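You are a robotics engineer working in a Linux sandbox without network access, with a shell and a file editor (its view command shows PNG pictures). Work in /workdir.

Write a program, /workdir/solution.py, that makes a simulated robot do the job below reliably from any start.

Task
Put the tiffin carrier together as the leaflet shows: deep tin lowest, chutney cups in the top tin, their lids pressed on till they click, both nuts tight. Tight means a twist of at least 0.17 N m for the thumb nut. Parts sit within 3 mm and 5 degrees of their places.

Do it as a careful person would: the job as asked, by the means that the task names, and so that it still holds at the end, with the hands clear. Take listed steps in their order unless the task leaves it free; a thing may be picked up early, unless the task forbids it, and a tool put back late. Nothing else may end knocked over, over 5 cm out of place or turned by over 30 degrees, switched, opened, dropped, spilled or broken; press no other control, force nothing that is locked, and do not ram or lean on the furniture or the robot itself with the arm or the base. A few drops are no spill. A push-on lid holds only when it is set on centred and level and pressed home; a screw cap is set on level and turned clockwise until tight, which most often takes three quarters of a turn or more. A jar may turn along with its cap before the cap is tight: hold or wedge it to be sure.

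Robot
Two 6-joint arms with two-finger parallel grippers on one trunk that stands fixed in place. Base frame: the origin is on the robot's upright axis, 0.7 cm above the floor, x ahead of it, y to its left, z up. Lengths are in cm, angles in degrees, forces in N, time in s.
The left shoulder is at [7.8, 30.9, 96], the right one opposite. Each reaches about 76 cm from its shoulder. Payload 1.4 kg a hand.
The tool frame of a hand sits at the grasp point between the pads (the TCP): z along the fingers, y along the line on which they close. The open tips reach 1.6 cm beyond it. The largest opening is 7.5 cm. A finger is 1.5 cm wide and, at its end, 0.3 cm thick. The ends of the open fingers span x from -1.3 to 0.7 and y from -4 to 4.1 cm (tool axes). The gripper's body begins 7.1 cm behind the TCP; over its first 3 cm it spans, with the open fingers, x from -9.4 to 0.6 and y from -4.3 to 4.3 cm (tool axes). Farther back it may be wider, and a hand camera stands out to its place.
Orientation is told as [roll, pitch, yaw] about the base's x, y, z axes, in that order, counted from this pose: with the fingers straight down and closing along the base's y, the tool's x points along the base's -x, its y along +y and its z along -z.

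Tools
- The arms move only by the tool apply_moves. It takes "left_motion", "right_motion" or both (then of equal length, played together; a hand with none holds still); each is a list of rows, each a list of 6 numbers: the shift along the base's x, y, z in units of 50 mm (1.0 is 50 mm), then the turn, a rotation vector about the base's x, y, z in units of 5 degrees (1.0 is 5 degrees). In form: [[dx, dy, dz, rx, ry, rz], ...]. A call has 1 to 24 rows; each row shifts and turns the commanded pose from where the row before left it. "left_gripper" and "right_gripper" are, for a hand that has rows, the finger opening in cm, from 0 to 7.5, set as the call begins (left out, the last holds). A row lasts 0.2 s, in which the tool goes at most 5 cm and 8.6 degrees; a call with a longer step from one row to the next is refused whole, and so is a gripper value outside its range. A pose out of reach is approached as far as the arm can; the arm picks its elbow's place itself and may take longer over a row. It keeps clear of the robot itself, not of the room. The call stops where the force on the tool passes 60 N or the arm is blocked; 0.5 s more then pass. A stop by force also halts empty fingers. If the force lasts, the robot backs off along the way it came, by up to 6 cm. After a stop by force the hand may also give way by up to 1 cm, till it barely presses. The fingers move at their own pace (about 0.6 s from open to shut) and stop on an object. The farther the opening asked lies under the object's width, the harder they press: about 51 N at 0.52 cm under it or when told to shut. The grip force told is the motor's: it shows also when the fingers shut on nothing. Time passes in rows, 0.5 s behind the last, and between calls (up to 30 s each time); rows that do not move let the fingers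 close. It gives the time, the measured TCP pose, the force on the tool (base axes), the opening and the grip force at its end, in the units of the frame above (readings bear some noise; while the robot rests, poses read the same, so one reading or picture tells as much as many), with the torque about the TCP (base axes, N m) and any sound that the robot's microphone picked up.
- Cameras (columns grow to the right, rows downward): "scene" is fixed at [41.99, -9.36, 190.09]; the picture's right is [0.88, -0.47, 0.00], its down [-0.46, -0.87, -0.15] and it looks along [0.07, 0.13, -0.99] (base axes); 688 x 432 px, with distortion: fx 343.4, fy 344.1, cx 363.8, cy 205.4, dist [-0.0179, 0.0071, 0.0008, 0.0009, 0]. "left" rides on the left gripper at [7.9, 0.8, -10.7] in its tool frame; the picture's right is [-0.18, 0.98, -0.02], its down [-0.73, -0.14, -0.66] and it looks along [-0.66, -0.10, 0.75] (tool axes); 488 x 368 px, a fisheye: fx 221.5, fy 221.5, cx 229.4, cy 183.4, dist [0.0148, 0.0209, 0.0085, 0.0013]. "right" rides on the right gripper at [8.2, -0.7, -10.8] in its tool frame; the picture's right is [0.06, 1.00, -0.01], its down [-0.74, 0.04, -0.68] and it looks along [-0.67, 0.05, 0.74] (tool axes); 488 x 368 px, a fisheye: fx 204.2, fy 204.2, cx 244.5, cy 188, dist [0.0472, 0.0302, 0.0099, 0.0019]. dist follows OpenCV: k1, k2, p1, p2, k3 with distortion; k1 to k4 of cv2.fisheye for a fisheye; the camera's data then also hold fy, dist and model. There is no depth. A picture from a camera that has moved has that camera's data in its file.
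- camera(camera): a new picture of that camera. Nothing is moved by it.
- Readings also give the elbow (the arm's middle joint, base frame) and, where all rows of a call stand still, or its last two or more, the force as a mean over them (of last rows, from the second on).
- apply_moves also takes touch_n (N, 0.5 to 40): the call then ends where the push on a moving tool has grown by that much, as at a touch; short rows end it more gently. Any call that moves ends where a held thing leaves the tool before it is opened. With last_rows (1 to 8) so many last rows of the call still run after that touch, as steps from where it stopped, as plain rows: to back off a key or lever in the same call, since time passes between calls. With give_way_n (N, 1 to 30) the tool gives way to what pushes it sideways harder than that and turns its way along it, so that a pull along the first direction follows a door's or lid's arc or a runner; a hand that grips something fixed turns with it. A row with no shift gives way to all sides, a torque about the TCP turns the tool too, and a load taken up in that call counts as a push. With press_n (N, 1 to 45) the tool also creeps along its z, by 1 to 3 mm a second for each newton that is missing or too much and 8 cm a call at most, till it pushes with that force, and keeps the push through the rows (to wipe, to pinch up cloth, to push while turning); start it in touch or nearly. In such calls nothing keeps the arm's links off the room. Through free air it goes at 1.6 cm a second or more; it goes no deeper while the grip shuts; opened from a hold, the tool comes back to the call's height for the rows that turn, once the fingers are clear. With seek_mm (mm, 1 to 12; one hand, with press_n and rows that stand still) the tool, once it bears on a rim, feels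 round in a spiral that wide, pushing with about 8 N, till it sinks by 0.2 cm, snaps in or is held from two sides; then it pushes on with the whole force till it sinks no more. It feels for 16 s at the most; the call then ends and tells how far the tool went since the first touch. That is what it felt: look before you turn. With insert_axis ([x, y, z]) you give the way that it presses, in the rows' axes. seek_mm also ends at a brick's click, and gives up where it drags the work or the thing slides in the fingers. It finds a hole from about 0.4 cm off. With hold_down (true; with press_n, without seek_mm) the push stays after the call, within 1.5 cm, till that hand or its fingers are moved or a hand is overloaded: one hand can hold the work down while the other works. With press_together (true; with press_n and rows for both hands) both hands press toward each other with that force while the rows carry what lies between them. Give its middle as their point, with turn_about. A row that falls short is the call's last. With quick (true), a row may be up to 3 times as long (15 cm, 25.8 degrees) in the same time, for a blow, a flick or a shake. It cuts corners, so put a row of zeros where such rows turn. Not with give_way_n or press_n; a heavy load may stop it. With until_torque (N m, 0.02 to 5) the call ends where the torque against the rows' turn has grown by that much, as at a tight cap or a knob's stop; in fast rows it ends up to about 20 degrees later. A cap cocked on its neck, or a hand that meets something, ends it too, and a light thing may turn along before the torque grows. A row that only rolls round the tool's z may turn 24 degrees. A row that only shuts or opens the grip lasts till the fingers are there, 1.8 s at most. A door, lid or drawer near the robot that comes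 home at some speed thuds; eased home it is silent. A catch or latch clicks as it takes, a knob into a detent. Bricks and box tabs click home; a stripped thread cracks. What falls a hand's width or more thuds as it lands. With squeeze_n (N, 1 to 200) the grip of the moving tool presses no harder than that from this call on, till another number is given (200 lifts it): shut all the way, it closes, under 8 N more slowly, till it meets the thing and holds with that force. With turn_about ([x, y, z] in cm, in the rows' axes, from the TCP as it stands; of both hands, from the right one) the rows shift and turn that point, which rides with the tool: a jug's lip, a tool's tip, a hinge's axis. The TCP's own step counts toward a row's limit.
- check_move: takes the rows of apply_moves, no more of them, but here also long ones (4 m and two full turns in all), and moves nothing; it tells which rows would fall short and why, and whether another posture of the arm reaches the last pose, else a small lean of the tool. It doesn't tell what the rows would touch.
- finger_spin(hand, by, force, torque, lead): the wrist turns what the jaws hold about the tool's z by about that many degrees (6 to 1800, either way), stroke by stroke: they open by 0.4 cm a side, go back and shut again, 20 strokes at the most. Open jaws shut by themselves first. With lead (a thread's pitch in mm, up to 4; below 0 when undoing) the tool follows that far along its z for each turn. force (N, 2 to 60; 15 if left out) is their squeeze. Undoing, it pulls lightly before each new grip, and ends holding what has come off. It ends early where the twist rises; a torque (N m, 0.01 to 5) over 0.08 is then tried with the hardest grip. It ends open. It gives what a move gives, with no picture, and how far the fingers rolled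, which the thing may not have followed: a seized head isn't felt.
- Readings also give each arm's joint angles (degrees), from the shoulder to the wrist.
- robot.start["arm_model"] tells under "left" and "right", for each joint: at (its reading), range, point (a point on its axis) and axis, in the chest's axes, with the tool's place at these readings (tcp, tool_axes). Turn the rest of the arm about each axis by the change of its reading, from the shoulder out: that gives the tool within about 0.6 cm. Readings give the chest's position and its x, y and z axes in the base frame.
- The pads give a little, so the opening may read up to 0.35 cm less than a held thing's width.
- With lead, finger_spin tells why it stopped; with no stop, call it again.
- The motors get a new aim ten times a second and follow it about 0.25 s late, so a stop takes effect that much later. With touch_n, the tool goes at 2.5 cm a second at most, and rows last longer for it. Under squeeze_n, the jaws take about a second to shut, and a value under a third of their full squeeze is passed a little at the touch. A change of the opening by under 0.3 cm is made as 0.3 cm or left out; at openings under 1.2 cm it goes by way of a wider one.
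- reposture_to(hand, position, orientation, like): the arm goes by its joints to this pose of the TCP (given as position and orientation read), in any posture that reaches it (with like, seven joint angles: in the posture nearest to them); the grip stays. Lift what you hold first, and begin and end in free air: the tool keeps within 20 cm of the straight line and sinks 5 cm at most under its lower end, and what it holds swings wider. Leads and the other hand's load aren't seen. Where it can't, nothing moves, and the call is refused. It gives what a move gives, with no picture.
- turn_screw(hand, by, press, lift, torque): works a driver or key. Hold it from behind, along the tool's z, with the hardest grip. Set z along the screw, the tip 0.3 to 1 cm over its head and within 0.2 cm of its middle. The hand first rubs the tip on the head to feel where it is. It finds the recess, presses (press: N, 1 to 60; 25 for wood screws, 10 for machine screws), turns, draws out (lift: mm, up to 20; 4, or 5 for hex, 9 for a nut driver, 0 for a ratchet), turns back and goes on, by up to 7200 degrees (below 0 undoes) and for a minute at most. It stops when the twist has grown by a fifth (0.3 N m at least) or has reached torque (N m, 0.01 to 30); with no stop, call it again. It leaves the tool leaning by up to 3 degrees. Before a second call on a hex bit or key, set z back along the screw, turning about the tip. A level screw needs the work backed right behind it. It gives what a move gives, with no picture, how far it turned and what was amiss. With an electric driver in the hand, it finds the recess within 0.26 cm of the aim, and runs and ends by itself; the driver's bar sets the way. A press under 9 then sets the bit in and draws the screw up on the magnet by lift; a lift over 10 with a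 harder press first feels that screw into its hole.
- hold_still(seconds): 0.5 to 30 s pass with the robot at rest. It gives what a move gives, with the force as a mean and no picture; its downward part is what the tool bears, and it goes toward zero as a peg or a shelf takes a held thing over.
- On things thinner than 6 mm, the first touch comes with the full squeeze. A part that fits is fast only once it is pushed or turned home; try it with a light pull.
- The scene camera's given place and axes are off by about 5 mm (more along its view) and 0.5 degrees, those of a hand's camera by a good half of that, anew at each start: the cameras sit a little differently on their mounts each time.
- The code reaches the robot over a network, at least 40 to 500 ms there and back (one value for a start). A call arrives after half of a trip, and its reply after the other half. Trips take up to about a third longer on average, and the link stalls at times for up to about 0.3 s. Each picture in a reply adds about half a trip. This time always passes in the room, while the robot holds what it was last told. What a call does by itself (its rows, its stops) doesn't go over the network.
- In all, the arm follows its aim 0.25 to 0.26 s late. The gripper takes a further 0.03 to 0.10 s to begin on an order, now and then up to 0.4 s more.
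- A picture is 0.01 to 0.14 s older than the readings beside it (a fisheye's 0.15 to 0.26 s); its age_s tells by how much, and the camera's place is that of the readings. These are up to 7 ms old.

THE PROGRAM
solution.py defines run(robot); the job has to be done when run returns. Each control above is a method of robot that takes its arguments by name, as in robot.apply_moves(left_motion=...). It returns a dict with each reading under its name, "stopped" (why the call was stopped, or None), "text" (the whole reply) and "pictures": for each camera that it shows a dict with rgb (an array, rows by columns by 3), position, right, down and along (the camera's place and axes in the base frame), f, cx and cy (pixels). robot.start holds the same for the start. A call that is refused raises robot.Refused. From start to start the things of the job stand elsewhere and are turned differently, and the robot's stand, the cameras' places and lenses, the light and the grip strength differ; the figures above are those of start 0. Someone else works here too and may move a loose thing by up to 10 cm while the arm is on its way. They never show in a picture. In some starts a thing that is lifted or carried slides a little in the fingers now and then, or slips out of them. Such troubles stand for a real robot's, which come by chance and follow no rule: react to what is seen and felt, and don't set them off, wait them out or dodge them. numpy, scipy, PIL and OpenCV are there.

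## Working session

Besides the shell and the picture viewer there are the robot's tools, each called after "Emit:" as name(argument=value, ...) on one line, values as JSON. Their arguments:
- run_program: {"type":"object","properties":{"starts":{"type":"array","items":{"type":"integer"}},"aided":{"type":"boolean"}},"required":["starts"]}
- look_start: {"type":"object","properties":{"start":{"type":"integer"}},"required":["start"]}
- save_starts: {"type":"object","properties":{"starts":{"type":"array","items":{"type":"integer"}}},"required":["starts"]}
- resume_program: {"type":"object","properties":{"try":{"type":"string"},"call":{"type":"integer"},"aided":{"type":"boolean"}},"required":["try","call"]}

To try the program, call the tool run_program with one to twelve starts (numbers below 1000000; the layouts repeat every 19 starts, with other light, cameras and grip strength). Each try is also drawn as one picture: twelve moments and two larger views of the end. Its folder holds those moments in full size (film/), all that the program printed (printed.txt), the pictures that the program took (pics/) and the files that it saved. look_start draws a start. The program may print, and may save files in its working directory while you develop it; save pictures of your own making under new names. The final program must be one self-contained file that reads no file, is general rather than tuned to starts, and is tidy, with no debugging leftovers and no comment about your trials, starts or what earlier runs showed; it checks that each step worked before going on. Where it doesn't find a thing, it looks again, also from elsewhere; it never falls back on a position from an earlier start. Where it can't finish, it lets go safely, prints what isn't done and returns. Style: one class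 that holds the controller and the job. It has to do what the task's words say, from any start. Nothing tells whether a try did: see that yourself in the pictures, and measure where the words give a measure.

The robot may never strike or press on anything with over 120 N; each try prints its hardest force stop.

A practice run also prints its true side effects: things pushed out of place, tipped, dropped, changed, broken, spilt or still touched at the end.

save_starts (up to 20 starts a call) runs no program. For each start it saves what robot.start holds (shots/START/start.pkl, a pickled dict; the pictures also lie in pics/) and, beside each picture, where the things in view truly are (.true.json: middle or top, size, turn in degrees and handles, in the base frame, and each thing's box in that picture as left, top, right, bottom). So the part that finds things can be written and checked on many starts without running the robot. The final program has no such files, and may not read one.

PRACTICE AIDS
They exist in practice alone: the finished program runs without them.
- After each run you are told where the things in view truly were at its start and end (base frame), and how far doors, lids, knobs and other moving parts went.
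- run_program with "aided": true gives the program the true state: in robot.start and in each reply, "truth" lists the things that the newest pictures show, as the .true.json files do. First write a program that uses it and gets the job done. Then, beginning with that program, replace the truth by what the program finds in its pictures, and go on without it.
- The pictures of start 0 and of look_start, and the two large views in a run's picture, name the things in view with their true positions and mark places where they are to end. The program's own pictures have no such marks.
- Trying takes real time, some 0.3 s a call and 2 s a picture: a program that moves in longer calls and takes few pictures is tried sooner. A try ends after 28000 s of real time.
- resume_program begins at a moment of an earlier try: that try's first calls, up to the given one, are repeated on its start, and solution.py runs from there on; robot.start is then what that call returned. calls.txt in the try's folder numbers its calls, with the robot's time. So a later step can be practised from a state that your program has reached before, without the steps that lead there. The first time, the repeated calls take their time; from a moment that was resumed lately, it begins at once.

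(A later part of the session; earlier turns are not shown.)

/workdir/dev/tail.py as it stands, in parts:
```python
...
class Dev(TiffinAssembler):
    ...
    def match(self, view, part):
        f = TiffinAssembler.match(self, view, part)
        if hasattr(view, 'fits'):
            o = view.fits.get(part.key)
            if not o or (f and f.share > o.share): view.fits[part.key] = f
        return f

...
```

```bash
cd /workdir; for s in 5 7; do echo == $s; grep -E "STEP|Setback|!!|FIND|Error|Not done" runs/028_start$s/out.txt | cut -c1-200; done
```

```text
== 5
[0] STEP 1 survey [] t=0
[39] STEP 2 thread ['deep tin'] t=81
[129] STEP 3 thread ['shallow tin'] t=177
[218] STEP 4 thread ['top tin'] t=281
[300] STEP 5 put_cup [2] t=374
[399] STEP 6 put_cup [1] t=486
[472] STEP 7 put_cup [0] t=572
Setback: the cup does not sit right
Setback: no hand can take the cup to its place
Setback: the fingers do not get down around the cup lid
[705] STEP 8 close_cup [2] t=968
[803]  !! None heard: snap
[806] STEP 9 close_cup [1] t=1087
[908]  !! None heard: snap
[911] STEP 10 close_cup [0] t=1218
Setback: no hand can take the cup lid to its place
Setback: the carrier is not where it was
Setback: no hand can take the cup lid to its place
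Setback: no hand can hold the carrier
Setback: no hand can take the cup lid to its place
Setback: no hand can hold the carrier
[1216] STEP 11 clear_hands [] t=1772
[1219]  !! None heard: thud, thud
Not done: lid of cup 3, tiffin lid, handle, left nut, right nut, tightening the left nut
== 7
[0] STEP 1 survey [] t=0
[37] STEP 2 thread ['deep tin'] t=71
[161] STEP 3 thread ['shallow tin'] t=175
[354] STEP 4 thread ['top tin'] t=343
[451] STEP 5 put_cup [2] t=434
Setback: the cup does not go into its place
[1081] STEP 6 put_cup [1] t=984
[1160] STEP 7 put_cup [0] t=1065
[1230] STEP 8 close_cup [2] t=1136
Setback: the cup lid does not sit right
[1351]  !! None heard: snap
[1354] STEP 9 close_cup [1] t=1286
[1492]  !! None heard: snap
[1495] STEP 10 close_cup [0] t=1420
Setback: the cup lid is no longer under the hand
[1666]  !! None heard: snap
[1669] STEP 11 thread ['tiffin lid'] t=1614
[1749] STEP 12 thread ['handle'] t=1693
[1825] STEP 13 start_nut ['left', 4.0] t=1764
Setback: the fingers slipped off a nut
Setback: the fingers slipped off a nut
Setback: there is no room to turn a nut
[2269]  !! stopped in row 2 (right hand): the held thing left the tool; the commanded pose is now the measured one stopped in row 2 (right hand): the held thing left the tool; the commanded pose is no
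Setback: the right arm was stopped: stopped in row 2 (right hand): the held thing left the tool; the commanded pose is now the measured one
Setback: there is no room to turn a nut
Setback: the right arm was stopped: out of reach
[2410] STEP 14 clear_hands [] t=2535
[2412]  !! stopped in row 13 (right hand): the held thing left the tool; the commanded pose is now the measured one stopped in row 13 (right hand): the held thing left the tool; the commanded pose is 
Setback: the right arm was stopped: stopped in row 13 (right hand): the held thing left the tool; the commanded pose is now the measured one
Not done: left nut, right nut, tightening the left nut
```

```bash
cd /workdir; cat dev/mont.py; ls runs/028_start0 | head -30; ls runs/028_start0/pics | head; cat dev/t17.py | head -60
```

```text
import sys
from PIL import Image
def mont(files, out, cols=2, scale=1.5, crop=None):
    ims=[Image.open(f).convert('RGB') for f in files]
    if crop: ims=[i.crop(crop) for i in ims]
    ims=[i.resize((int(i.width*scale),int(i.height*scale)),Image.BICUBIC) for i in ims]
    w=max(i.width for i in ims);h=max(i.height for i in ims)
    W=Image.new('RGB',(w*cols,h*((len(ims)+cols-1)//cols)))
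    for k,i in enumerate(ims): W.paste(i,(w*(k%cols),h*(k//cols)))
    W.save(out)
if __name__=='__main__':
    out,cols,scale=sys.argv[1],int(sys.argv[2]),float(sys.argv[3])
    a=sys.argv[4:];crop=None
    if ',' in a[0]: crop=tuple(map(int,a[0].split(',')));a=a[1:]
    mont(a,out,cols,scale,crop)
calls.txt
cp_01.pkl
film
film.png
log.pkl
out.txt
ov_0004.jpg
ov_0007.jpg
ov_0010.jpg
ov_0013.jpg
ov_0016.jpg
ov_0019.jpg
ov_0023.jpg
ov_0026.jpg
ov_0029.jpg
ov_0032.jpg
ov_0035.jpg
ov_0041.jpg
ov_0050.jpg
ov_0066.jpg
ov_0070.jpg
ov_0071.jpg
ov_0084.jpg
ov_0085.jpg
ov_0110.jpg
ov_0111.jpg
ov_0114.jpg
ov_0115.jpg
ov_0135.jpg
ov_0136.jpg
000_left.json
000_left.png
000_right.json
000_right.png
000_scene.json
000_scene.png
005_scene.json
005_scene.png
008_left.json
008_left.png
from lib import *
import glob,json,sys
class Fake:
    def __init__(s,k):
        s.start=pickle.load(open(f'/workdir/shots/{k}/start.pkl','rb')); s.truth=json.load(open(glob.glob(f'/workdir/shots/{k}/pics/*scene*.true.json')[0]))['things']; s.log=[0]
if __name__=='__main__':
  for k in range(19):
    d=Dev(Fake(k)); d.from_truth(); out=[]; t=time.time(); F=d.where(d.frame); d.table=F[2,3]
    for kind,z in (('deep tin',.95),('shallow tin',6.2),('top tin',9.7)):
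        part=d.find(kind)[0]; part.local=F@level([0,0,z])
    for kind,z in (('cup',10.4),('cup lid',12.9)):
        for seat,part in zip(seat_places(),d.find(kind)):
            p=d.choose_grasp(part,d.where(part),[F@level(seat+z*UP,y) for y in range(0,360,15)],17.5-z)
            out.append(p and '%s%.1f/%d'%(p.arm.name[0],p.cost,180-slant(p.grasp.tool)))
            part.local=F@level(seat+z*UP)
    for kind,z in (('tiffin lid',14.4),('handle',15.2)):
        if not d.find(kind): continue
        part=d.find(kind)[0]
        p=d.choose_grasp(part,d.where(part),[F@level([0,0,z],y) for y in (0,180)],17.5-z)
        out.append(p and '%s%.1f/%d'%(p.arm.name[0],p.cost,180-slant(p.grasp.tool)))
        part.local=F@level([0,0,z])
    for x,part in zip((SPAN,-SPAN),d.find('nut')):
        p=d.choose_grasp(part,d.where(part),[F@level([x,0,15.9],y) for y in range(0,360,15)],3)
        out.append(p and '%s%.1f/%d'%(p.arm.name[0],p.cost,180-slant(p.grasp.tool)))
    print(k,F[:2,3].round(),*out,round(time.time()-t,1))
```

```bash
cd /workdir/runs/028_start0; python ../../dev/mont.py /tmp/m.png 2 0.8 ov_0050.jpg ov_0066.jpg ov_0070.jpg ov_0071.jpg
```

```text
(no output)
```

View /tmp/m.png

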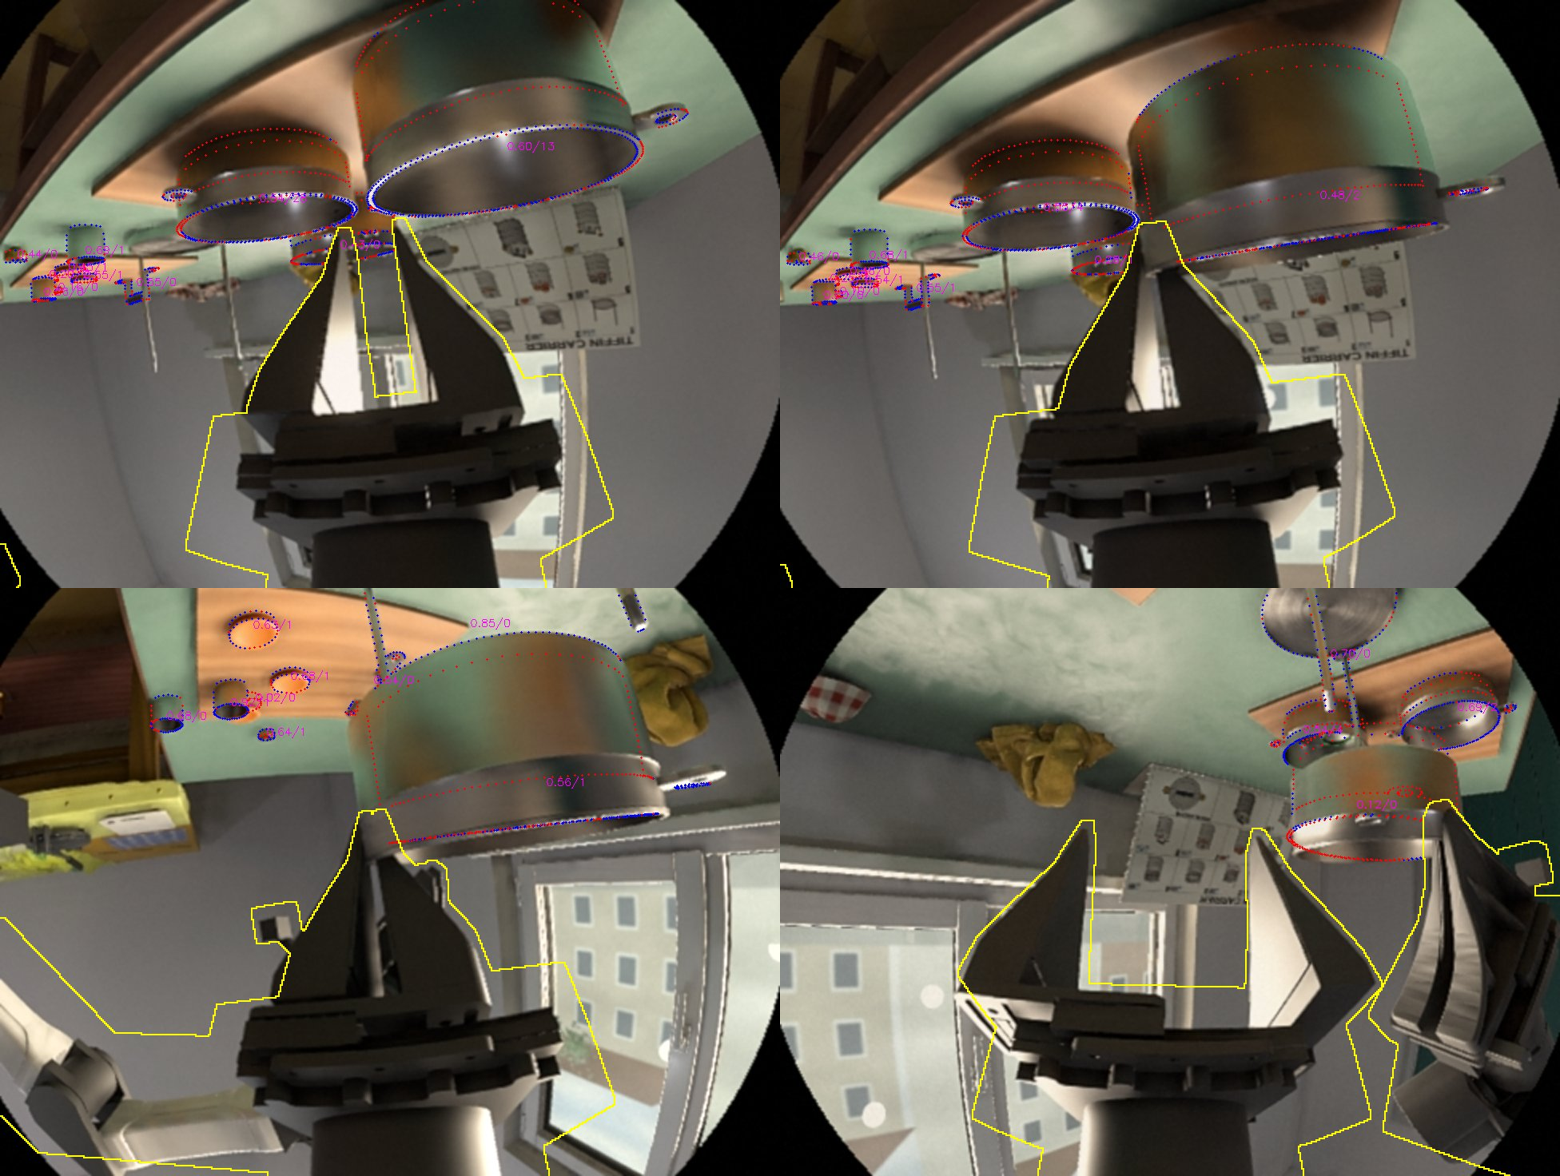

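```bash
cd /workdir; cat > dev/lg.sh <<'EOF'
#!/bin/bash
# lg.sh run_start from to [grep -v pattern]
awk -v a=$2 -v b=$3 '{ if (match($0,/^\[[0-9]+\]/)) n=substr($0,2,RLENGTH-2)+0; if (n>=a && n<=b) print }' /workdir/runs/$1/out.txt | grep -vE "${4:-zzzz}" | sed -E 's/ +/ /g; s/\[ /[/g; s/ \]/]/g' | cut -c1-170
EOF
chmod +x dev/lg.sh; dev/lg.sh 028_start5 39 300 "lower|follow frame|\] frame" | head -60; echo; dev/lg.sh 028_start5 472 705 "discover|\] frame|follow frame"
```

```text
[39] CHECKPOINT 01
[39] STEP 2 thread ['deep tin'] t=81
[39] plan deep tin left cost 2.0 tilt 30 0.3s
[43] follow deep tin 0.56/375 0.56/373 0.56/372 moved [-0.01 -0.05 0.02] [0.3 0.3 0.2] 
[52] follow deep tin 0.54/400 0.55/400 0.54/404 moved [-0.01 -0.02 0.] [-0.1 0. 0.1] 
[64] shut 0.27 52.1
[67] follow deep tin 0.48/362 0.47/365 0.47/367 0.46/369 moved [-0.33 -0.3 -0.07] [0. -0.3 5.] 
[72] follow deep tin 0.68/514 0.67/511 0.67/511 0.66/513 moved [-0.08 0.07 0.02] [-0.2 0.3 -0.3] 
[83] follow deep tin 0.68/500 0.67/494 0.67/496 0.67/496 moved [0.01 0. -0.01] [-0. 0.1 0.1] 
[121] follow deep tin 0.66/427 0.67/408 0.67/407 moved [0.03 -0.06 -0.03] [0.1 -0. 0.1] 
[121] seat error deep tin [0.13 -0.09] z/s 0.83
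[121] deep tin true [50.9, -5.4, 76.8] 95.0 0 err [0.06 -0.41 0.03] yaw -0.0 tilt 0.3
[128] follow deep tin 0.57/467 0.57/471 0.57/471 0.57/465 moved [0. -0. -0.01] [0. 0. -0.] 
[128] seat error deep tin [0.15 -0.05] z/s 0.82
[128] deep tin true [50.9, -5.4, 76.7] 95.0 0 err [0.04 -0.46 0.12] yaw 0.0 tilt 0.7
[129] CHECKPOINT 02
[129] STEP 3 thread ['shallow tin'] t=177
[129] plan shallow tin right cost 1.8 tilt 25 0.3s
[135] follow shallow tin 0.56/421 0.56/421 0.56/421 moved [0.03 -0.02 -0.04] [0.1 -0.2 -0.1] 
[144] follow shallow tin 0.47/450 0.48/448 0.49/453 moved [0.02 -0.01 -0.03] [0.3 0.4 -0.1] 
[155] shut 0.31 52.3
[158] follow shallow tin 0.49/365 0.49/365 0.49/366 0.48/365 moved [-0.09 -0.17 -0.05] [0.4 -0.8 -2.4] 
[165] follow shallow tin 0.65/525 0.62/527 0.60/530 0.62/527 moved [-0.1 -0.13 0.01] [-0.5 -0.1 0.3] 
[177] follow shallow tin 0.63/511 0.62/512 0.63/510 0.62/511 moved [-0.01 -0.01 -0.03] [-0.1 -0.1 0.] 
[210] follow shallow tin 0.62/400 0.58/403 0.55/416 moved [-0.04 0.01 0.02] [0.1 -0.3 0.] 
[210] seat error shallow tin [0.15 -0.11] z/s 6.05
[210] shallow tin true [50.8, -5.3, 81.0] 95.0 0 err [0.25 -0.48 -0.05] yaw -0.0 tilt 0.2
[217] follow shallow tin 0.70/514 0.69/511 0.69/516 0.69/514 moved [-0.01 0. -0.] [0. 0. -0.] 
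[217] seat error shallow tin [0.04 -0.12] z/s 6.04
[217] shallow tin true [50.8, -5.4, 80.9] 95.0 0 err [0.13 -0.33 0.02] yaw -0.1 tilt 0.1
[218] CHECKPOINT 03
[218] STEP 4 thread ['top tin'] t=281
[218] plan top tin left cost 2.0 tilt 30 0.2s
[223] follow top tin 0.44/445 0.52/441 0.55/444 moved [-0.14 0.33 0.08] [0.7 1. 0.5] 
[232] follow top tin 0.56/460 0.56/453 0.56/456 moved [0. -0.03 -0.] [-0. 0.1 0.1] 
[244] shut 0.23 51.7
[247] follow top tin 0.54/388 0.53/386 0.53/388 0.53/391 moved [-0.16 -0.06 -0.01] [0.5 -0.1 2.4] 
[253] follow top tin 0.62/588 0.62/589 0.62/589 0.61/588 moved [0.06 -0. -0.02] [-0.2 -0.2 0.3] 
[266] follow top tin 0.63/589 0.62/586 0.63/589 0.63/587 moved [-0.02 0.01 0.02] [0. -0.1 0.] 
[292] follow top tin 0.57/534 0.57/533 0.57/532 moved [-0.01 0.01 0.03] [0. -0.3 0.2] 
[292] seat error top tin [0.06 0.14] z/s 9.73
[292] top tin true [50.9, -5.5, 84.9] -85.0 1 err [0.11 -0.28 0.05] yaw 0.4 tilt 1.0
[299] follow top tin 0.46/604 0.45/611 0.44/609 0.44/609 moved [0.01 -0. -0.] [-0. 0. -0.1] 
[299] seat error top tin [0.25 0.12] z/s 9.71
[299] top tin true [50.9, -5.4, 84.8] -85.0 0 err [-0.07 -0.34 0.12] yaw 1.3 tilt 0.7
[300] CHECKPOINT 04
[300] STEP 5 put_cup [2] t=374
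[300] plan cup right cost 1.6 tilt 18 0.4s
[300] plan cup right cost 1.6 tilt 18 0.2s
[300] plan cup right cost 1.6 tilt 18 0.3s

[472] CHECKPOINT 06
[472] STEP 7 put_cup [0] t=572
[472] plan cup right cost 2.4 tilt 25 0.6s
[478] follow cup 0.48/104 0.51/104 0.51/107 0.52/105 moved [0.05 0.04 -0.01] [-0.2 0.2 0.] 
[485] lower 0.04 of 0.00 in 7 calls miss [0.1 -0.01] lag [0.1 0.13 0.03]
[487] follow cup 0.54/118 0.55/120 0.54/120 0.54/120 moved [0.02 0.02 0.02] [-0.1 0. 0.] 
[493] lower 0.12 of 0.00 in 6 calls miss [0.04 0.07] lag [0.08 0.2 -0.01]
[507] lower 0.22 of 0.00 in 14 calls miss [-0.61 0.08] lag [1.02 -0.21 0.28]
[508] shut 0.66 40.1
[511] follow cup 0.35/75 0.56/75 0.56/76 0.55/75 moved [-0.92 -0.44 -0.07] [-2. 1.8 -0.1] 
[518] follow cup 0.39/108 0.53/102 0.52/103 0.51/101 moved [-0.11 -0.24 0.19] [-0. -1.4 -0.1] 
[527] lower 0.06 of 0.00 in 9 calls miss [-0.11 0.05] lag [-0.14 0.25 -0.11]
[530] follow cup 0.64/85 0.64/86 0.63/88 0.62/90 moved [0.05 0.03 -0.] [0.5 0.4 -0.] 
[548] lower 0.61 of 0.70 in 18 calls miss [0.09 0.02] lag [-0.02 0.17 0.84]
[551] follow cup 0.40/43 0.45/40 moved [0.01 0.03 -0.03] [-0.1 -0.1 -0.] 
[551] seat error cup [0.17 -0.06] z/s 10.31
[551] cup true [52.5, -7.7, 84.6] 21.0 1 err [0.18 -0.34 -0.04] yaw -61.5 tilt 0.7
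[558] follow cup 0.03/134 0.00/155 0.24/124 0.24/159 moved [0. 0. 0.] [0. 0. 0.] FAILED
Setback: the cup does not sit right
[599] follow cup 0.01/113 0.04/113 0.52/64 0.50/68 moved [-0.51 -0.65 -2.12] [-3.4 5.9 1.] 
[599] seat error cup [0.65 -2.22] z/s 8.02
[599] cup true [47.9, -5.6, 84.5] -129.0 0 err [4.37 -2.76 -2.12] yaw 89.8 tilt 5.8
[599] plan cup None 0.5s
[599] plan cup right cost 2.5 tilt 25 0.8s
[599] plan cup None 0.5s
[599] plan cup right cost 2.5 tilt 25 0.9s
[599] plan cup None 0.5s
[599] plan cup right cost 2.5 tilt 25 0.8s
[599] plan cup None 0.6s
[599] plan cup right cost 2.5 tilt 25 0.9s
[599] plan cup None 0.5s
[599] plan cup right cost 2.5 tilt 25 0.9s
[599] plan cup None 0.6s
[599] plan cup right cost 2.5 tilt 25 0.8s
[599] plan cup None 0.5s
[599] plan cup right cost 2.5 tilt 25 0.9s
[599] plan cup None 0.5s
[599] plan cup right cost 2.6 tilt 25 0.6s
[599] plan cup None 0.5s
[599] plan cup right cost 2.5 tilt 25 0.9s
[599] plan cup None 0.5s
[599] plan cup right cost 2.6 tilt 25 0.7s
[599] plan cup None 0.6s
[599] plan cup right cost 2.7 tilt 25 0.6s
[599] plan cup None 0.5s
[599] plan cup right cost 2.7 tilt 30 0.7s
[599] plan cup None 0.5s
[599] plan cup right cost 2.7 tilt 30 0.6s
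[599] plan cup None 0.5s
[599] plan cup right cost 2.5 tilt 25 0.7s
[599] plan cup None 0.5s
[599] plan cup right cost 2.8 tilt 30 0.6s
[599] plan cup None 0.5s
[599] plan cup left cost 2.8 tilt 37 0.7s
[599] plan cup None 0.5s
[599] plan cup left cost 2.8 tilt 37 0.6s
[599] plan cup None 0.5s
[599] plan cup left cost 2.8 tilt 37 0.5s
[599] plan cup None 0.5s
[599] plan cup right cost 2.5 tilt 25 0.6s
[599] plan cup None 0.5s
[599] plan cup left cost 2.8 tilt 37 0.5s
[599] plan cup None 0.5s
[599] plan cup left cost 2.8 tilt 37 0.6s
[599] plan cup None 0.5s
[599] plan cup left cost 2.8 tilt 37 0.6s
[599] plan cup None 0.5s
[599] plan cup left cost 2.8 tilt 37 0.5s
[599] plan cup None 0.5s
[599] plan cup left cost 2.8 tilt 37 0.4s
[599] plan cup None 0.5s
[599] plan cup left cost 2.8 tilt 37 0.5s
[599] plan cup None 0.5s
[599] plan cup left cost 2.9 tilt 37 0.3s
[599] plan cup None 0.5s
[599] plan cup left cost 2.8 tilt 37 0.5s
[599] plan cup None 0.5s
[599] plan cup left cost 2.8 tilt 37 0.4s
[599] plan cup None 0.5s
[599] plan cup left cost 2.8 tilt 37 0.4s
[599] plan cup None 0.5s
[599] plan cup left cost 2.8 tilt 37 0.5s
[599] plan cup None 0.5s
[599] plan cup left cost 3.2 tilt 43 0.4s
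[599] plan cup None 0.5s
[599] plan cup left cost 2.8 tilt 37 0.5s
[599] plan cup None 0.5s
[599] plan cup left cost 2.8 tilt 37 0.4s
[599] plan cup None 0.5s
[599] plan cup left cost 3.0 tilt 43 0.3s
[599] plan cup None 0.5s
[599] plan cup left cost 2.8 tilt 37 0.4s
[599] plan cup None 0.5s
[599] plan cup left cost 2.8 tilt 37 0.4s
[599] plan cup None 0.5s
[599] plan cup left cost 2.8 tilt 37 0.3s
[599] plan cup None 0.5s
[599] plan cup left cost 2.8 tilt 37 0.4s
[599] plan cup None 0.5s
[599] plan cup left cost 3.5 tilt 49 0.3s
[599] plan cup None 0.5s
[599] plan cup left cost 2.8 tilt 37 0.4s
[599] plan cup None 0.5s
Setback: no hand can take the cup to its place
[634] plan cup lid right cost 1.3 tilt 10 0.2s
[638] follow cup lid 0.70/74 0.71/74 0.72/74 moved [-0.03 -0.02 -0.03] [0.4 -1. -0.] 
[645] lower 0.04 of 0.00 in 7 calls miss [0.04 -0.07] lag [-0.01 0.19 0.02]
[647] follow cup lid 0.68/84 0.68/84 0.69/84 0.67/82 moved [-0. -0.03 -0.04] [-0.3 -0.8 -0.] 
[654] lower -0.02 of 0.00 in 7 calls miss [0.19 -0.04] lag [0.26 0.11 0.31]
[662] lower -1.12 of 0.00 in 8 calls miss [0.3 0.18] lag [1.07 0.8 1.64]
Setback: the fingers do not get down around the cup lid
[704] follow cup 0.42/52 0.46/53 0.34/41 0.31/35 moved [-0.03 0.02 -0.02] [-0.1 -0.1 0.] 
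[704] seat error cup [0.26 -2.78] z/s 7.43
[704] cup true [47.9, -5.6, 84.5] -129.0 0 err [4.93 -2.64 -2.66] yaw 87.7 tilt 0.4
[705] CHECKPOINT 07
[705] STEP 8 close_cup [2] t=968
[705] plan cup lid right cost 2.6 tilt 18 0.5s
[705] plan cup lid right cost 2.6 tilt 18 0.6s
[705] plan cup lid right cost 2.7 tilt 18 0.8s
```

```bash
cd /workdir/runs/028_start5; ls ov_05* ov_06[3-6]*; python ../../dev/mont.py /tmp/m.png 3 0.6 ov_0550.jpg ov_0551.jpg ov_0557.jpg ov_0558.jpg ov_0599.jpg ov_0647.jpg
```

```text
ov_0511.jpg
ov_0517.jpg
ov_0518.jpg
ov_0529.jpg
ov_0530.jpg
ov_0550.jpg
ov_0551.jpg
ov_0557.jpg
ov_0558.jpg
ov_0564.jpg
ov_0567.jpg
ov_0570.jpg
ov_0573.jpg
ov_0576.jpg
ov_0579.jpg
ov_0583.jpg
ov_0586.jpg
ov_0589.jpg
ov_0592.jpg
ov_0595.jpg
ov_0599.jpg
ov_0630.jpg
ov_0633.jpg
ov_0638.jpg
ov_0647.jpg
ov_0669.jpg
```

View /tmp/m.png

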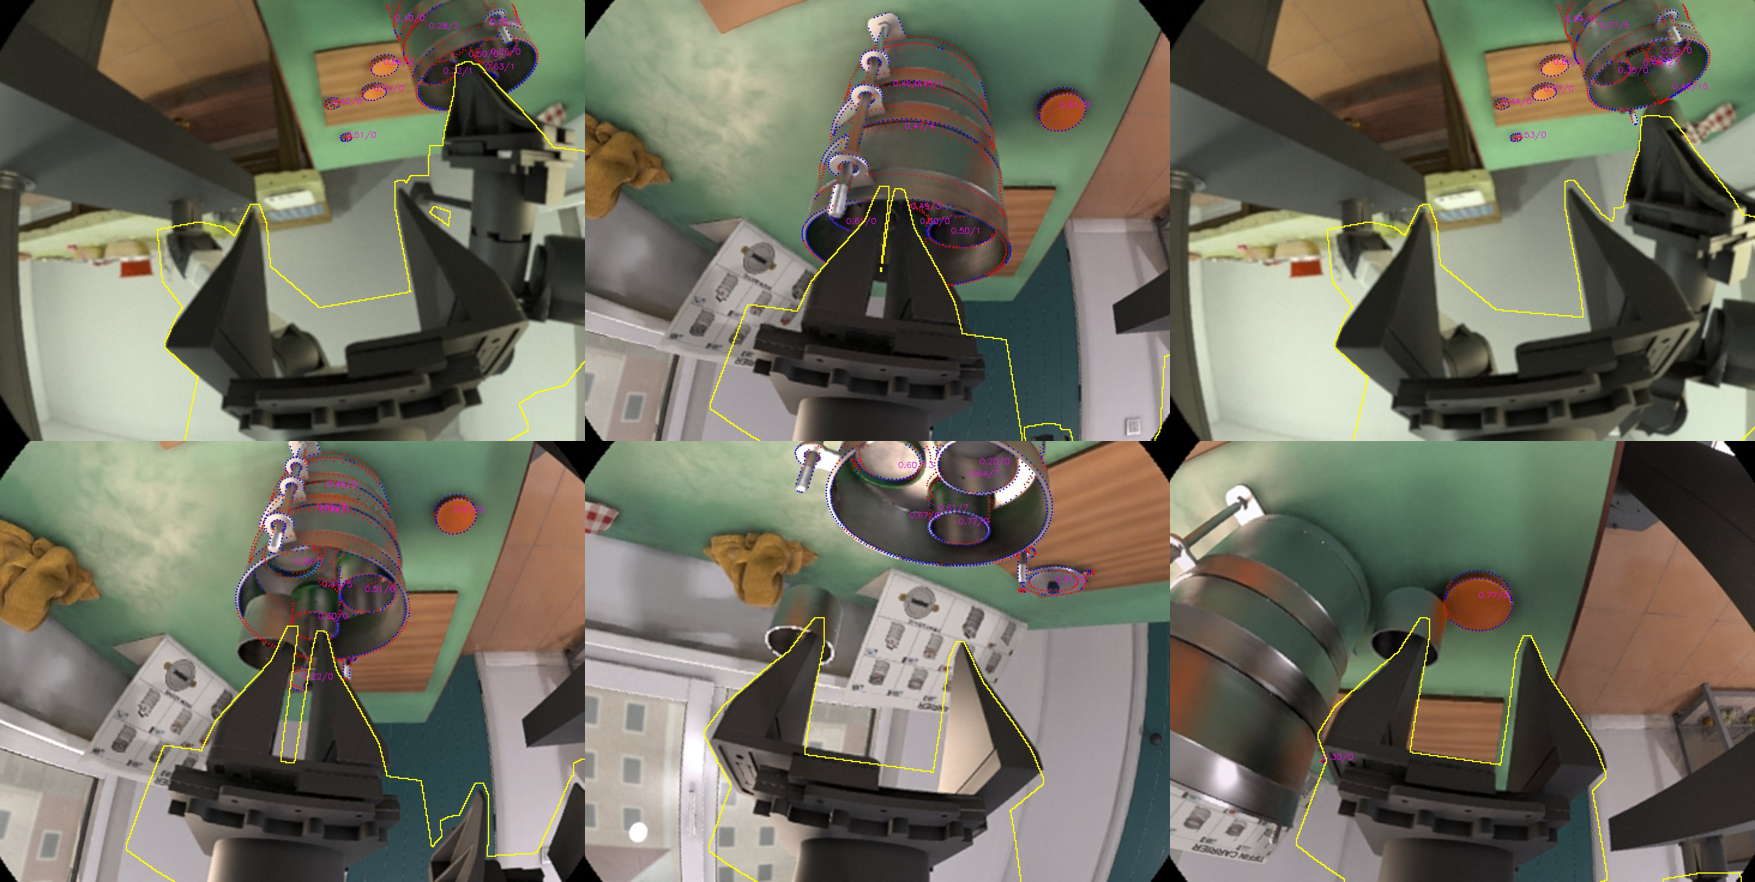

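```bash
cd /workdir; dev/lg.sh 028_start7 451 640 "discover|\] frame|follow frame"; echo ...;  dev/lg.sh 028_start7 1230 1354 "discover|\] frame|follow frame"; echo ...;  dev/lg.sh 028_start7 1495 1530 "discover|\] frame|follow frame"; echo ...; dev/lg.sh 028_start7 1825 2200 "discover|\] frame|follow frame" | uniq -f1 -c -w 12 | cut -c5-
```

```text
[451] CHECKPOINT 04
[451] STEP 5 put_cup [2] t=434
[451] plan cup right cost 1.6 tilt 18 0.5s
[451] plan cup right cost 1.6 tilt 18 0.4s
[451] plan cup right cost 1.6 tilt 18 0.3s
[456] follow cup 0.56/88 0.58/88 0.59/88 0.58/88 moved [0.01 0.02 0.01] [-0. -0. 0.] 
[464] lower 0.03 of 0.00 in 8 calls miss [0.05 0.11] lag [0.2 0.13 0.23]
[466] follow cup 0.47/97 0.49/97 0.51/96 0.49/96 moved [-0.01 0.02 -0.01] [0.1 -0.2 0.] 
[472] lower 0.02 of 0.00 in 6 calls miss [-0.03 -0.05] lag [0.13 0.05 0.29]
[477] lower -0.00 of 0.00 in 5 calls miss [-0.03 -0.04] lag [0.01 -0.02 0.16]
[478] shut 0.4 16.3
[481] follow cup 0.45/71 0.48/72 0.49/69 0.49/70 moved [0.37 0.03 0.04] [0.7 -0.4 -0.] 
[487] follow cup 0.62/105 0.63/107 0.61/105 0.61/106 moved [-0.08 -0.05 -0.01] [-0.1 0.5 0.] 
[496] lower 0.11 of 0.00 in 9 calls miss [-0.08 -0.01] lag [-0.13 -0.04 -0.34]
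[499] follow cup 0.65/92 0.67/94 0.66/91 0.64/92 moved [-0.03 -0.01 -0.02] [-0. 0.3 0.] 
[514] lower -0.08 of 0.70 in 15 calls miss [0.09 0.07] lag [0.22 -0.14 0.95]
[517] follow cup 0.68/88 0.68/80 moved [0.02 0.02 -0.04] [0. 0.3 -0.] 
[517] seat error cup [0.11 0.67] z/s 10.98
[517] cup true [52.4, -10.4, 86.6] -144.0 1 err [-0.33 0.16 0.26] yaw -48.9 tilt 0.1
[520] lower 0.11 of 0.00 in 2 calls miss [-0.14 0.05] lag [-0.02 -0.04 -0.03]
[523] follow cup 0.68/90 0.65/93 0.65/93 0.67/93 moved [0.02 0.01 -0.02] [0.1 0.2 -0.] 
[536] lower -0.02 of 0.70 in 13 calls miss [0.18 0.03] lag [0.32 -0.1 1.19]
[539] follow cup 0.71/83 0.72/81 moved [0. 0. -0.01] [0.1 -0. -0.] 
[539] seat error cup [0.2 0.63] z/s 10.94
[539] cup true [52.5, -10.3, 86.6] -144.0 1 err [-0.32 0.07 0.22] yaw -48.8 tilt 0.4
[541] lower -0.03 of 0.00 in 1 calls miss [-0.04 -0.04] lag [0.13 -0.19 0.13]
[544] follow cup 0.68/90 0.73/92 moved [0.01 0. -0.01] [0.1 -0. -0.] 
[556] lower 0.66 of 0.70 in 12 calls miss [-0.09 0.14] lag [-0.06 0.03 0.79]
[559] follow cup 0.47/37 0.61/40 moved [-0.24 0.06 0.14] [0.5 -1. 0.] 
[559] seat error cup [0.41 0.11] z/s 10.43
[559] cup true [52.2, -10.3, 86.0] -143.0 1 err [-0.58 0.18 0.29] yaw -49.5 tilt 1.5
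[564] lower -0.03 of 0.00 in 4 calls miss [0.01 -0.08] lag [0.05 -0.02 0.2]
[567] follow cup 0.71/98 0.73/94 moved [0.05 -0.06 -0.03] [0.1 0.8 0.1] 
[579] lower -0.11 of 0.70 in 12 calls miss [0.09 0.03] lag [0.17 -0.07 1.3]
[582] follow cup 0.70/85 0.67/87 moved [-0.02 -0.02 0.02] [-0.1 0.1 0.] 
[582] seat error cup [0.13 0.76] z/s 11.07
[582] cup true [52.7, -10.4, 86.6] -144.0 1 err [-0.55 0.09 0.34] yaw -48.5 tilt 0.4
[584] lower -0.02 of 0.00 in 1 calls miss [0.03 -0.09] lag [0.15 -0.12 0.24]
[587] follow cup 0.67/96 0.69/96 0.67/95 0.70/92 moved [0.02 0. -0.01] [0.1 -0.1 -0.] 
[603] lower -0.15 of 0.70 in 16 calls miss [0.11 0.14] lag [0.34 0.06 1.17]
[606] follow cup 0.72/85 moved [-0.02 -0. 0.01] [-0. -0.1 0.] 
[606] seat error cup [0.07 0.76] z/s 11.07
[606] cup true [52.6, -10.3, 86.6] -144.0 1 err [-0.53 0.09 0.34] yaw -48.6 tilt 0.5
[609] lower 0.15 of 0.00 in 2 calls miss [-0.11 0.05] lag [0.06 -0.04 -0.08]
[612] follow cup 0.72/94 0.74/93 moved [0.01 0. -0.03] [0. 0.1 -0.] 
[624] lower -0.13 of 0.70 in 12 calls miss [0.06 0.06] lag [0.08 0.05 1.05]
[627] follow cup 0.68/87 0.70/83 moved [-0.03 -0.01 0.03] [0.1 -0.1 0.] 
[627] seat error cup [0.1 0.77] z/s 11.07
[627] cup true [52.7, -10.3, 86.6] -144.0 1 err [-0.53 0.02 0.34] yaw -48.4 tilt 0.6
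[631] lower 0.04 of 0.00 in 3 calls miss [0.06 0.] lag [0.07 0.04 0.33]
[634] follow cup 0.70/91 0.71/92 0.71/92 0.71/92 moved [0.01 0.01 -0.01] [0. -0. -0.] 
...
[1230] CHECKPOINT 07
[1230] STEP 8 close_cup [2] t=1136
[1230] plan cup lid right cost 2.7 tilt 18 0.6s
[1230] plan cup lid right cost 3.6 tilt 30 0.6s
[1230] plan cup lid right cost 2.7 tilt 18 0.5s
[1235] follow cup lid 0.75/65 moved [0.01 0.01 0.] [0. -0.2 0.] 
[1242] lower 0.01 of 0.00 in 7 calls miss [-0.01 -0.03] lag [0.16 -0.09 0.22]
[1244] follow cup lid 0.73/76 moved [0.01 0.03 -0.] [0.1 -0.2 0.] 
[1249] lower 0.01 of 0.00 in 5 calls miss [-0.04 -0.05] lag [0.17 -0.14 0.11]
[1254] lower 0.08 of 0.00 in 5 calls miss [0.02 -0.04] lag [0.12 -0.18 0.18]
[1255] shut 4.37 9.6
[1258] follow cup lid 0.75/61 moved [0.03 0. 0.01] [0.2 0.1 -0.] 
[1263] follow cup lid 0.77/81 moved [-0.03 0.01 0.03] [-0. 0.1 0.] 
[1269] lower 0.27 of 0.00 in 6 calls miss [-0.05 -0.1] lag [-0.07 -0.18 -0.55]
[1272] follow cup lid 0.76/70 moved [-0.01 -0. -0.] [-0.1 0. 0.] 
[1287] lower 0.36 of 0.77 in 15 calls miss [0.01 0.13] lag [0.07 -0.16 0.72]
[1290] follow cup lid 0.66/23 0.66/23 moved [0.03 -0. 0.01] [0.1 -0.2 0.] 
[1290] seat error cup lid [0.08 0.31] z/s 13.26
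[1290] cup lid true [52.1, -10.2, 87.9] -97.0 1 err [-0.22 0.14 0.17] yaw 69.0 tilt 0.2
[1297] follow cup lid 0.66/61 0.70/60 0.71/60 0.73/57 moved [-0.01 0.02 0.01] [0.3 -1. -0.] 
[1297] seat error cup lid [0.16 0.41] z/s 13.35
[1297] cup lid true [52.1, -10.2, 87.8] -96.0 10 err [-0.38 0.18 0.36] yaw 67.9 tilt 3.3
Setback: the cup lid does not sit right
[1337] follow cup lid 0.76/47 moved [0. 0.01 -0.] [0.1 -0.1 0.] 
[1337] seat error cup lid [0.1 0.25] z/s 13.19
[1337] cup lid true [52.1, -10.2, 87.8] -96.0 10 err [-0.27 0.12 0.19] yaw 67.6 tilt 6.7
[1338] shut 0.0 39.5
[1348] lower 0.22 of 0.25 in 7 calls miss [0.03 0.02] lag [0.07 -0.04 -0.62]
[1351] !! None heard: snap
[1354] CHECKPOINT 08
[1354] STEP 9 close_cup [1] t=1286
[1354] plan cup lid right cost 3.1 tilt 37 0.5s
[1354] plan cup lid right cost 3.1 tilt 37 0.6s
...
[1495] CHECKPOINT 09
[1495] STEP 10 close_cup [0] t=1420
[1495] plan cup lid right cost 4.1 tilt 30 0.7s
[1499] follow cup lid 0.80/69 moved [0.01 0.06 -0.] [-0. 0.1 0.] 
[1506] lower -0.01 of 0.00 in 7 calls miss [-0.08 -0.03] lag [0.21 -0.02 0.23]
[1508] follow cup lid 0.00/78 0.00/78 0.00/78 0.00/78 moved [0. 0. 0.] [0. 0. 0.] FAILED
Setback: the cup lid is no longer under the hand
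...
  1 [1825] CHECKPOINT 12
  1 [1825] STEP 13 start_nut ['left', 4.0] t=1764
  2 [1825] plan nut right cost 2.9 tilt 43 0.2s
  1 [1830] follow nut 0.59/52 0.62/52 0.64/52 0.65/52 moved [-0.03 0. 0.] [0. -0. -0.] 
  1 [1836] lower 0.01 of 0.00 in 6 calls miss [-0.18 0.14] lag [0.04 0.15 0.04]
  1 [1838] follow nut 0.65/59 0.64/57 0.62/59 0.62/59 moved [-0.02 0.01 0.02] [0.1 0.1 0.] 
  1 [1844] lower 0.08 of 0.00 in 6 calls miss [-0.02 -0.03] lag [0.18 0.05 0.1]
  1 [1849] lower 0.15 of 0.00 in 5 calls miss [-0.11 0.06] lag [0.13 0.16 0.06]
  1 [1850] shut 2.45 22.1
  2 [1853] follow nut 0.46/37 0.47/37 0.48/36 0.50/35 moved [0. 0.05 -0.07] [-0.4 0.6 0.] 
  1 [1860] lower 0.05 of 0.00 in 1 calls miss [-0.1 0.1] lag [-0.16 0.07 -0.69]
  1 [1863] follow nut 0.00/0 moved [0. 0. 0.] [0. 0. 0.] HIDDEN
  1 [1878] lower 0.66 of 0.75 in 15 calls miss [0.11 0.03] lag [0.02 0.07 0.4]
  1 [1881] follow nut 0.00/0 moved [0. 0. 0.] [0. 0. 0.] HIDDEN
  1 [1881] seat error nut [0.12 0.01] z/s 15.71
  1 [1881] nut true [58.6, -5.4, 90.7] -165.0 0 err [-0.31 0.08 0.12] yaw -57.3 tilt 0.9
  1 [1888] follow nut 0.52/60 0.56/60 0.52/60 0.50/58 moved [0.01 -0.02 0.] [-0.5 -0.1 -0.] 
  1 [1888] seat error nut [0.2 -0.03] z/s 15.67
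  1 [1888] nut true [58.6, -5.4, 90.7] -165.0 0 err [-0.28 -0.01 0.09] yaw -57.2 tilt 1.3
  1 [1914] shut 0.56 26.2
  1 [1919] follow nut 0.66/62 0.66/62 0.63/62 0.63/62 moved [0. 0.01 0.] [-0. -0. 0.] 
  1 [1919] seat error nut [0.18 -0.03] z/s 15.67
  1 [1919] nut true [58.6, -5.4, 90.7] -165.0 0 err [-0.17 0.17 0.09] yaw -57.3 tilt 1.3
  1 [1933] shut 2.48 19.6
  1 [1939] shut 2.45 19.3
  1 [1945] shut 2.42 19.6
  1 [1951] shut 2.45 18.4
  1 [1958] shut 2.48 19.2
  1 [1965] shut 2.45 19.3
  2 [1971] shut 2.39 18.7
  1 [1985] shut 2.2 20.3
  1 [1992] shut 0.0 7.0
  1 Setback: the fingers slipped off a nut
  1 [2041] follow nut 0.75/57 moved [0.01 0.01 0.] [0.1 0. -0.] 
  1 [2041] seat error nut [0.18 -0.13] z/s 15.57
  1 [2041] nut true [60.5, -6.4, 90.5] 66.0 0 err [-0.34 0.1 0.14] yaw 63.4 tilt 1.2
  1 [2068] shut 0.56 26.5
  1 [2074] follow nut 0.66/63 0.66/63 0.49/62 0.55/62 moved [-0. 0. -0.01] [-0.1 0.1 0.] 
  1 [2074] seat error nut [0.18 -0.16] z/s 15.54
  1 [2074] nut true [60.6, -6.3, 90.5] 66.0 0 err [-0.32 0.14 0.11] yaw 63.3 tilt 1.3
  1 [2084] shut 2.48 19.1
  1 [2090] shut 2.42 19.9
  1 [2097] shut 2.48 19.1
  1 [2103] shut 2.45 19.7
  1 [2110] shut 2.42 19.1
  1 [2117] shut 2.48 19.7
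  2 [2123] shut 2.42 18.2
  1 [2141] shut 0.0 40.2
  1 Setback: the fingers slipped off a nut
  1 [2190] follow nut 0.35/19 moved [-0.01 0.02 0.03] [0. 0. 0.] HIDDEN
  1 [2190] seat error nut [0.14 -0.21] z/s 15.49
  1 [2190] nut true [62.1, -7.3, 90.4] 62.0 0 err [-0.24 0.21 0.13] yaw 60.8 tilt 1.3
  1 Setback: there is no room to turn a nut
```

```bash
cd /workdir; dev/lg.sh 028_start7 440 451 ; dev/lg.sh 028_start7 480 620 | grep frame; dev/lg.sh 028_start7 1040 1230 | grep -E "seat error|true"; cd runs/028_start7;  python ../../dev/mont.py /tmp/m.png 2 1.5 250,0,750,330 ov_0498.jpg ov_0499.jpg ov_0558.jpg ov_0559.jpg
```

```text
[440] lower 0.01 of 0.15 in 7 calls miss [0.17 -0.17 0.19 -0.17] lag [0. -0.16 1.28]
[443] follow frame 0.41/854 0.43/849 0.42/851 moved [0.01 0.03 -0.] [0. 0. -0.] 
[443] follow top tin 0.59/309 0.56/328 0.28/374 moved [-0.03 0.03 0.05] [-0.2 -0.2 0.3] 
[443] seat error top tin [0.2 0.24] z/s 9.84
[443] top tin true [55.0, -11.7, 86.3] -118.0 1 err [-0.34 -0.12 0.37] yaw -0.1 tilt 1.6
[443] frame true [54.9, -11.7, 82.0] -118.0 0 err [-0.36 0.07 0.25] yaw -0.4 tilt 0.3
[450] follow frame 0.55/1141 0.55/1127 0.55/1133 moved [-0.02 0.03 -0.] [0. 0. 0.1] 
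[450] follow top tin 0.62/551 0.62/556 0.62/551 0.62/552 moved [-0. 0. -0.] [0. 0. -0.] 
[450] seat error top tin [0.02 -0.01] z/s 9.65
[450] top tin true [54.9, -11.7, 86.2] -118.0 0 err [-0.34 0.11 0.28] yaw -0.3 tilt 0.2
[450] frame true [54.9, -11.7, 82.0] -118.0 0 err [-0.37 0.1 0.24] yaw -0.2 tilt 0.3
[451] CHECKPOINT 04
[451] STEP 5 put_cup [2] t=434
[451] plan cup right cost 1.6 tilt 18 0.5s
[451] plan cup right cost 1.6 tilt 18 0.4s
[451] plan cup right cost 1.6 tilt 18 0.3s
[487] follow frame 0.59/1332 0.59/1324 0.59/1328 moved [-0.01 -0.01 -0.] [-0. -0. 0.3] 
[499] follow frame 0.56/1380 0.56/1374 0.56/1378 moved [0. -0.03 0.] [-0. -0. 0.2] 
[517] follow frame 0.57/1375 0.57/1356 0.57/1363 moved [0.01 0.02 -0.] [-0. -0. -0.] 
[517] frame true [54.9, -11.7, 82.0] -118.0 0 err [-0.36 0.08 0.22] yaw 0.2 tilt 0.3
[523] follow frame 0.55/1360 0.55/1361 0.55/1364 moved [0.02 -0.01 0.] [-0. -0. 0.1] 
[539] follow frame 0.57/1364 0.56/1363 0.57/1362 moved [0.01 -0.02 0.] [-0. -0. 0.] 
[539] frame true [54.9, -11.7, 82.0] -118.0 0 err [-0.33 0.05 0.22] yaw 0.3 tilt 0.3
[544] follow frame 0.56/1364 0.55/1362 0.55/1364 moved [0.02 -0.01 0.] [-0. -0. 0.1] 
[559] follow frame 0.57/1337 0.56/1308 0.57/1321 moved [0.02 -0. -0.] [-0. -0. 0.1] 
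[559] frame true [54.9, -11.7, 82.0] -118.0 0 err [-0.29 0.04 0.22] yaw 0.4 tilt 0.3
[567] follow frame 0.55/1370 0.54/1373 0.55/1370 moved [-0. -0.02 0.] [-0. -0. 0.] 
[582] follow frame 0.57/1375 0.56/1372 0.58/1358 moved [0.01 0.05 0.] [-0. -0. 0.1] 
[582] frame true [54.9, -11.7, 82.0] -118.0 0 err [-0.27 0.06 0.21] yaw 0.5 tilt 0.3
[587] follow frame 0.55/1377 0.55/1378 0.55/1377 moved [-0. -0.01 0.] [-0. -0. -0.1] 
[606] follow frame 0.58/1368 0.58/1356 0.58/1358 moved [0.01 0. 0.] [-0. -0. 0.1] 
[606] frame true [54.9, -11.7, 82.0] -118.0 0 err [-0.26 0.05 0.21] yaw 0.5 tilt 0.3
[612] follow frame 0.55/1372 0.56/1375 0.56/1371 moved [0.03 -0.04 0.] [-0. -0. -0.] 
[1045] seat error cup [0.15 0.52] z/s 10.81
[1045] cup true [52.6, -10.5, 86.6] -148.0 2 err [-0.28 0.19 0.12] yaw 0.4 tilt 0.7
[1045] frame true [55.1, -11.7, 82.0] -118.0 0 err [-0.29 0.06 0.25] yaw 0.1 tilt 0.2
[1073] seat error cup [0.17 -0.12] z/s 10.18
[1073] cup true [52.4, -10.2, 85.9] -149.0 0 err [-0.28 0.13 0.17] yaw 1.0 tilt 0.5
[1073] frame true [55.1, -11.7, 82.0] -118.0 0 err [-0.28 0.09 0.25] yaw 0.0 tilt 0.2
[1080] seat error cup [0.39 0.12] z/s 10.41
[1080] cup true [52.4, -10.2, 85.9] -149.0 0 err [-0.54 -0.02 0.41] yaw 1.0 tilt 1.4
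[1080] frame true [55.1, -11.7, 82.0] -118.0 0 err [-0.28 0.06 0.25] yaw -0.0 tilt 0.2
[1152] seat error cup [0.19 0.02] z/s 10.27
[1152] cup true [57.8, -10.1, 86.0] -24.0 2 err [-0.35 0.12 0.15] yaw -19.0 tilt 0.9
[1152] frame true [55.1, -11.7, 82.0] -118.0 0 err [-0.35 0.07 0.25] yaw 0.1 tilt 0.2
[1159] seat error cup [0.18 -0.] z/s 10.25
[1159] cup true [57.9, -10.0, 85.9] -25.0 0 err [-0.44 0.06 0.23] yaw -18.4 tilt 0.4
[1159] frame true [55.1, -11.7, 82.0] -118.0 0 err [-0.33 0.06 0.24] yaw -0.1 tilt 0.2
[1222] seat error cup [0.17 -0.02] z/s 10.27
[1222] cup true [55.3, -14.8, 86.0] -57.0 1 err [-0.33 0.09 0.17] yaw -46.3 tilt 0.3
[1222] frame true [55.1, -11.7, 82.0] -118.0 0 err [-0.31 0.09 0.25] yaw 0.1 tilt 0.2
[1229] seat error cup [0.29 0.01] z/s 10.31
[1229] cup true [55.4, -14.8, 85.9] -59.0 0 err [-0.46 -0.03 0.31] yaw -44.5 tilt 1.2
[1229] frame true [55.1, -11.7, 82.0] -118.0 0 err [-0.32 0.08 0.25] yaw 0.1 tilt 0.2
```

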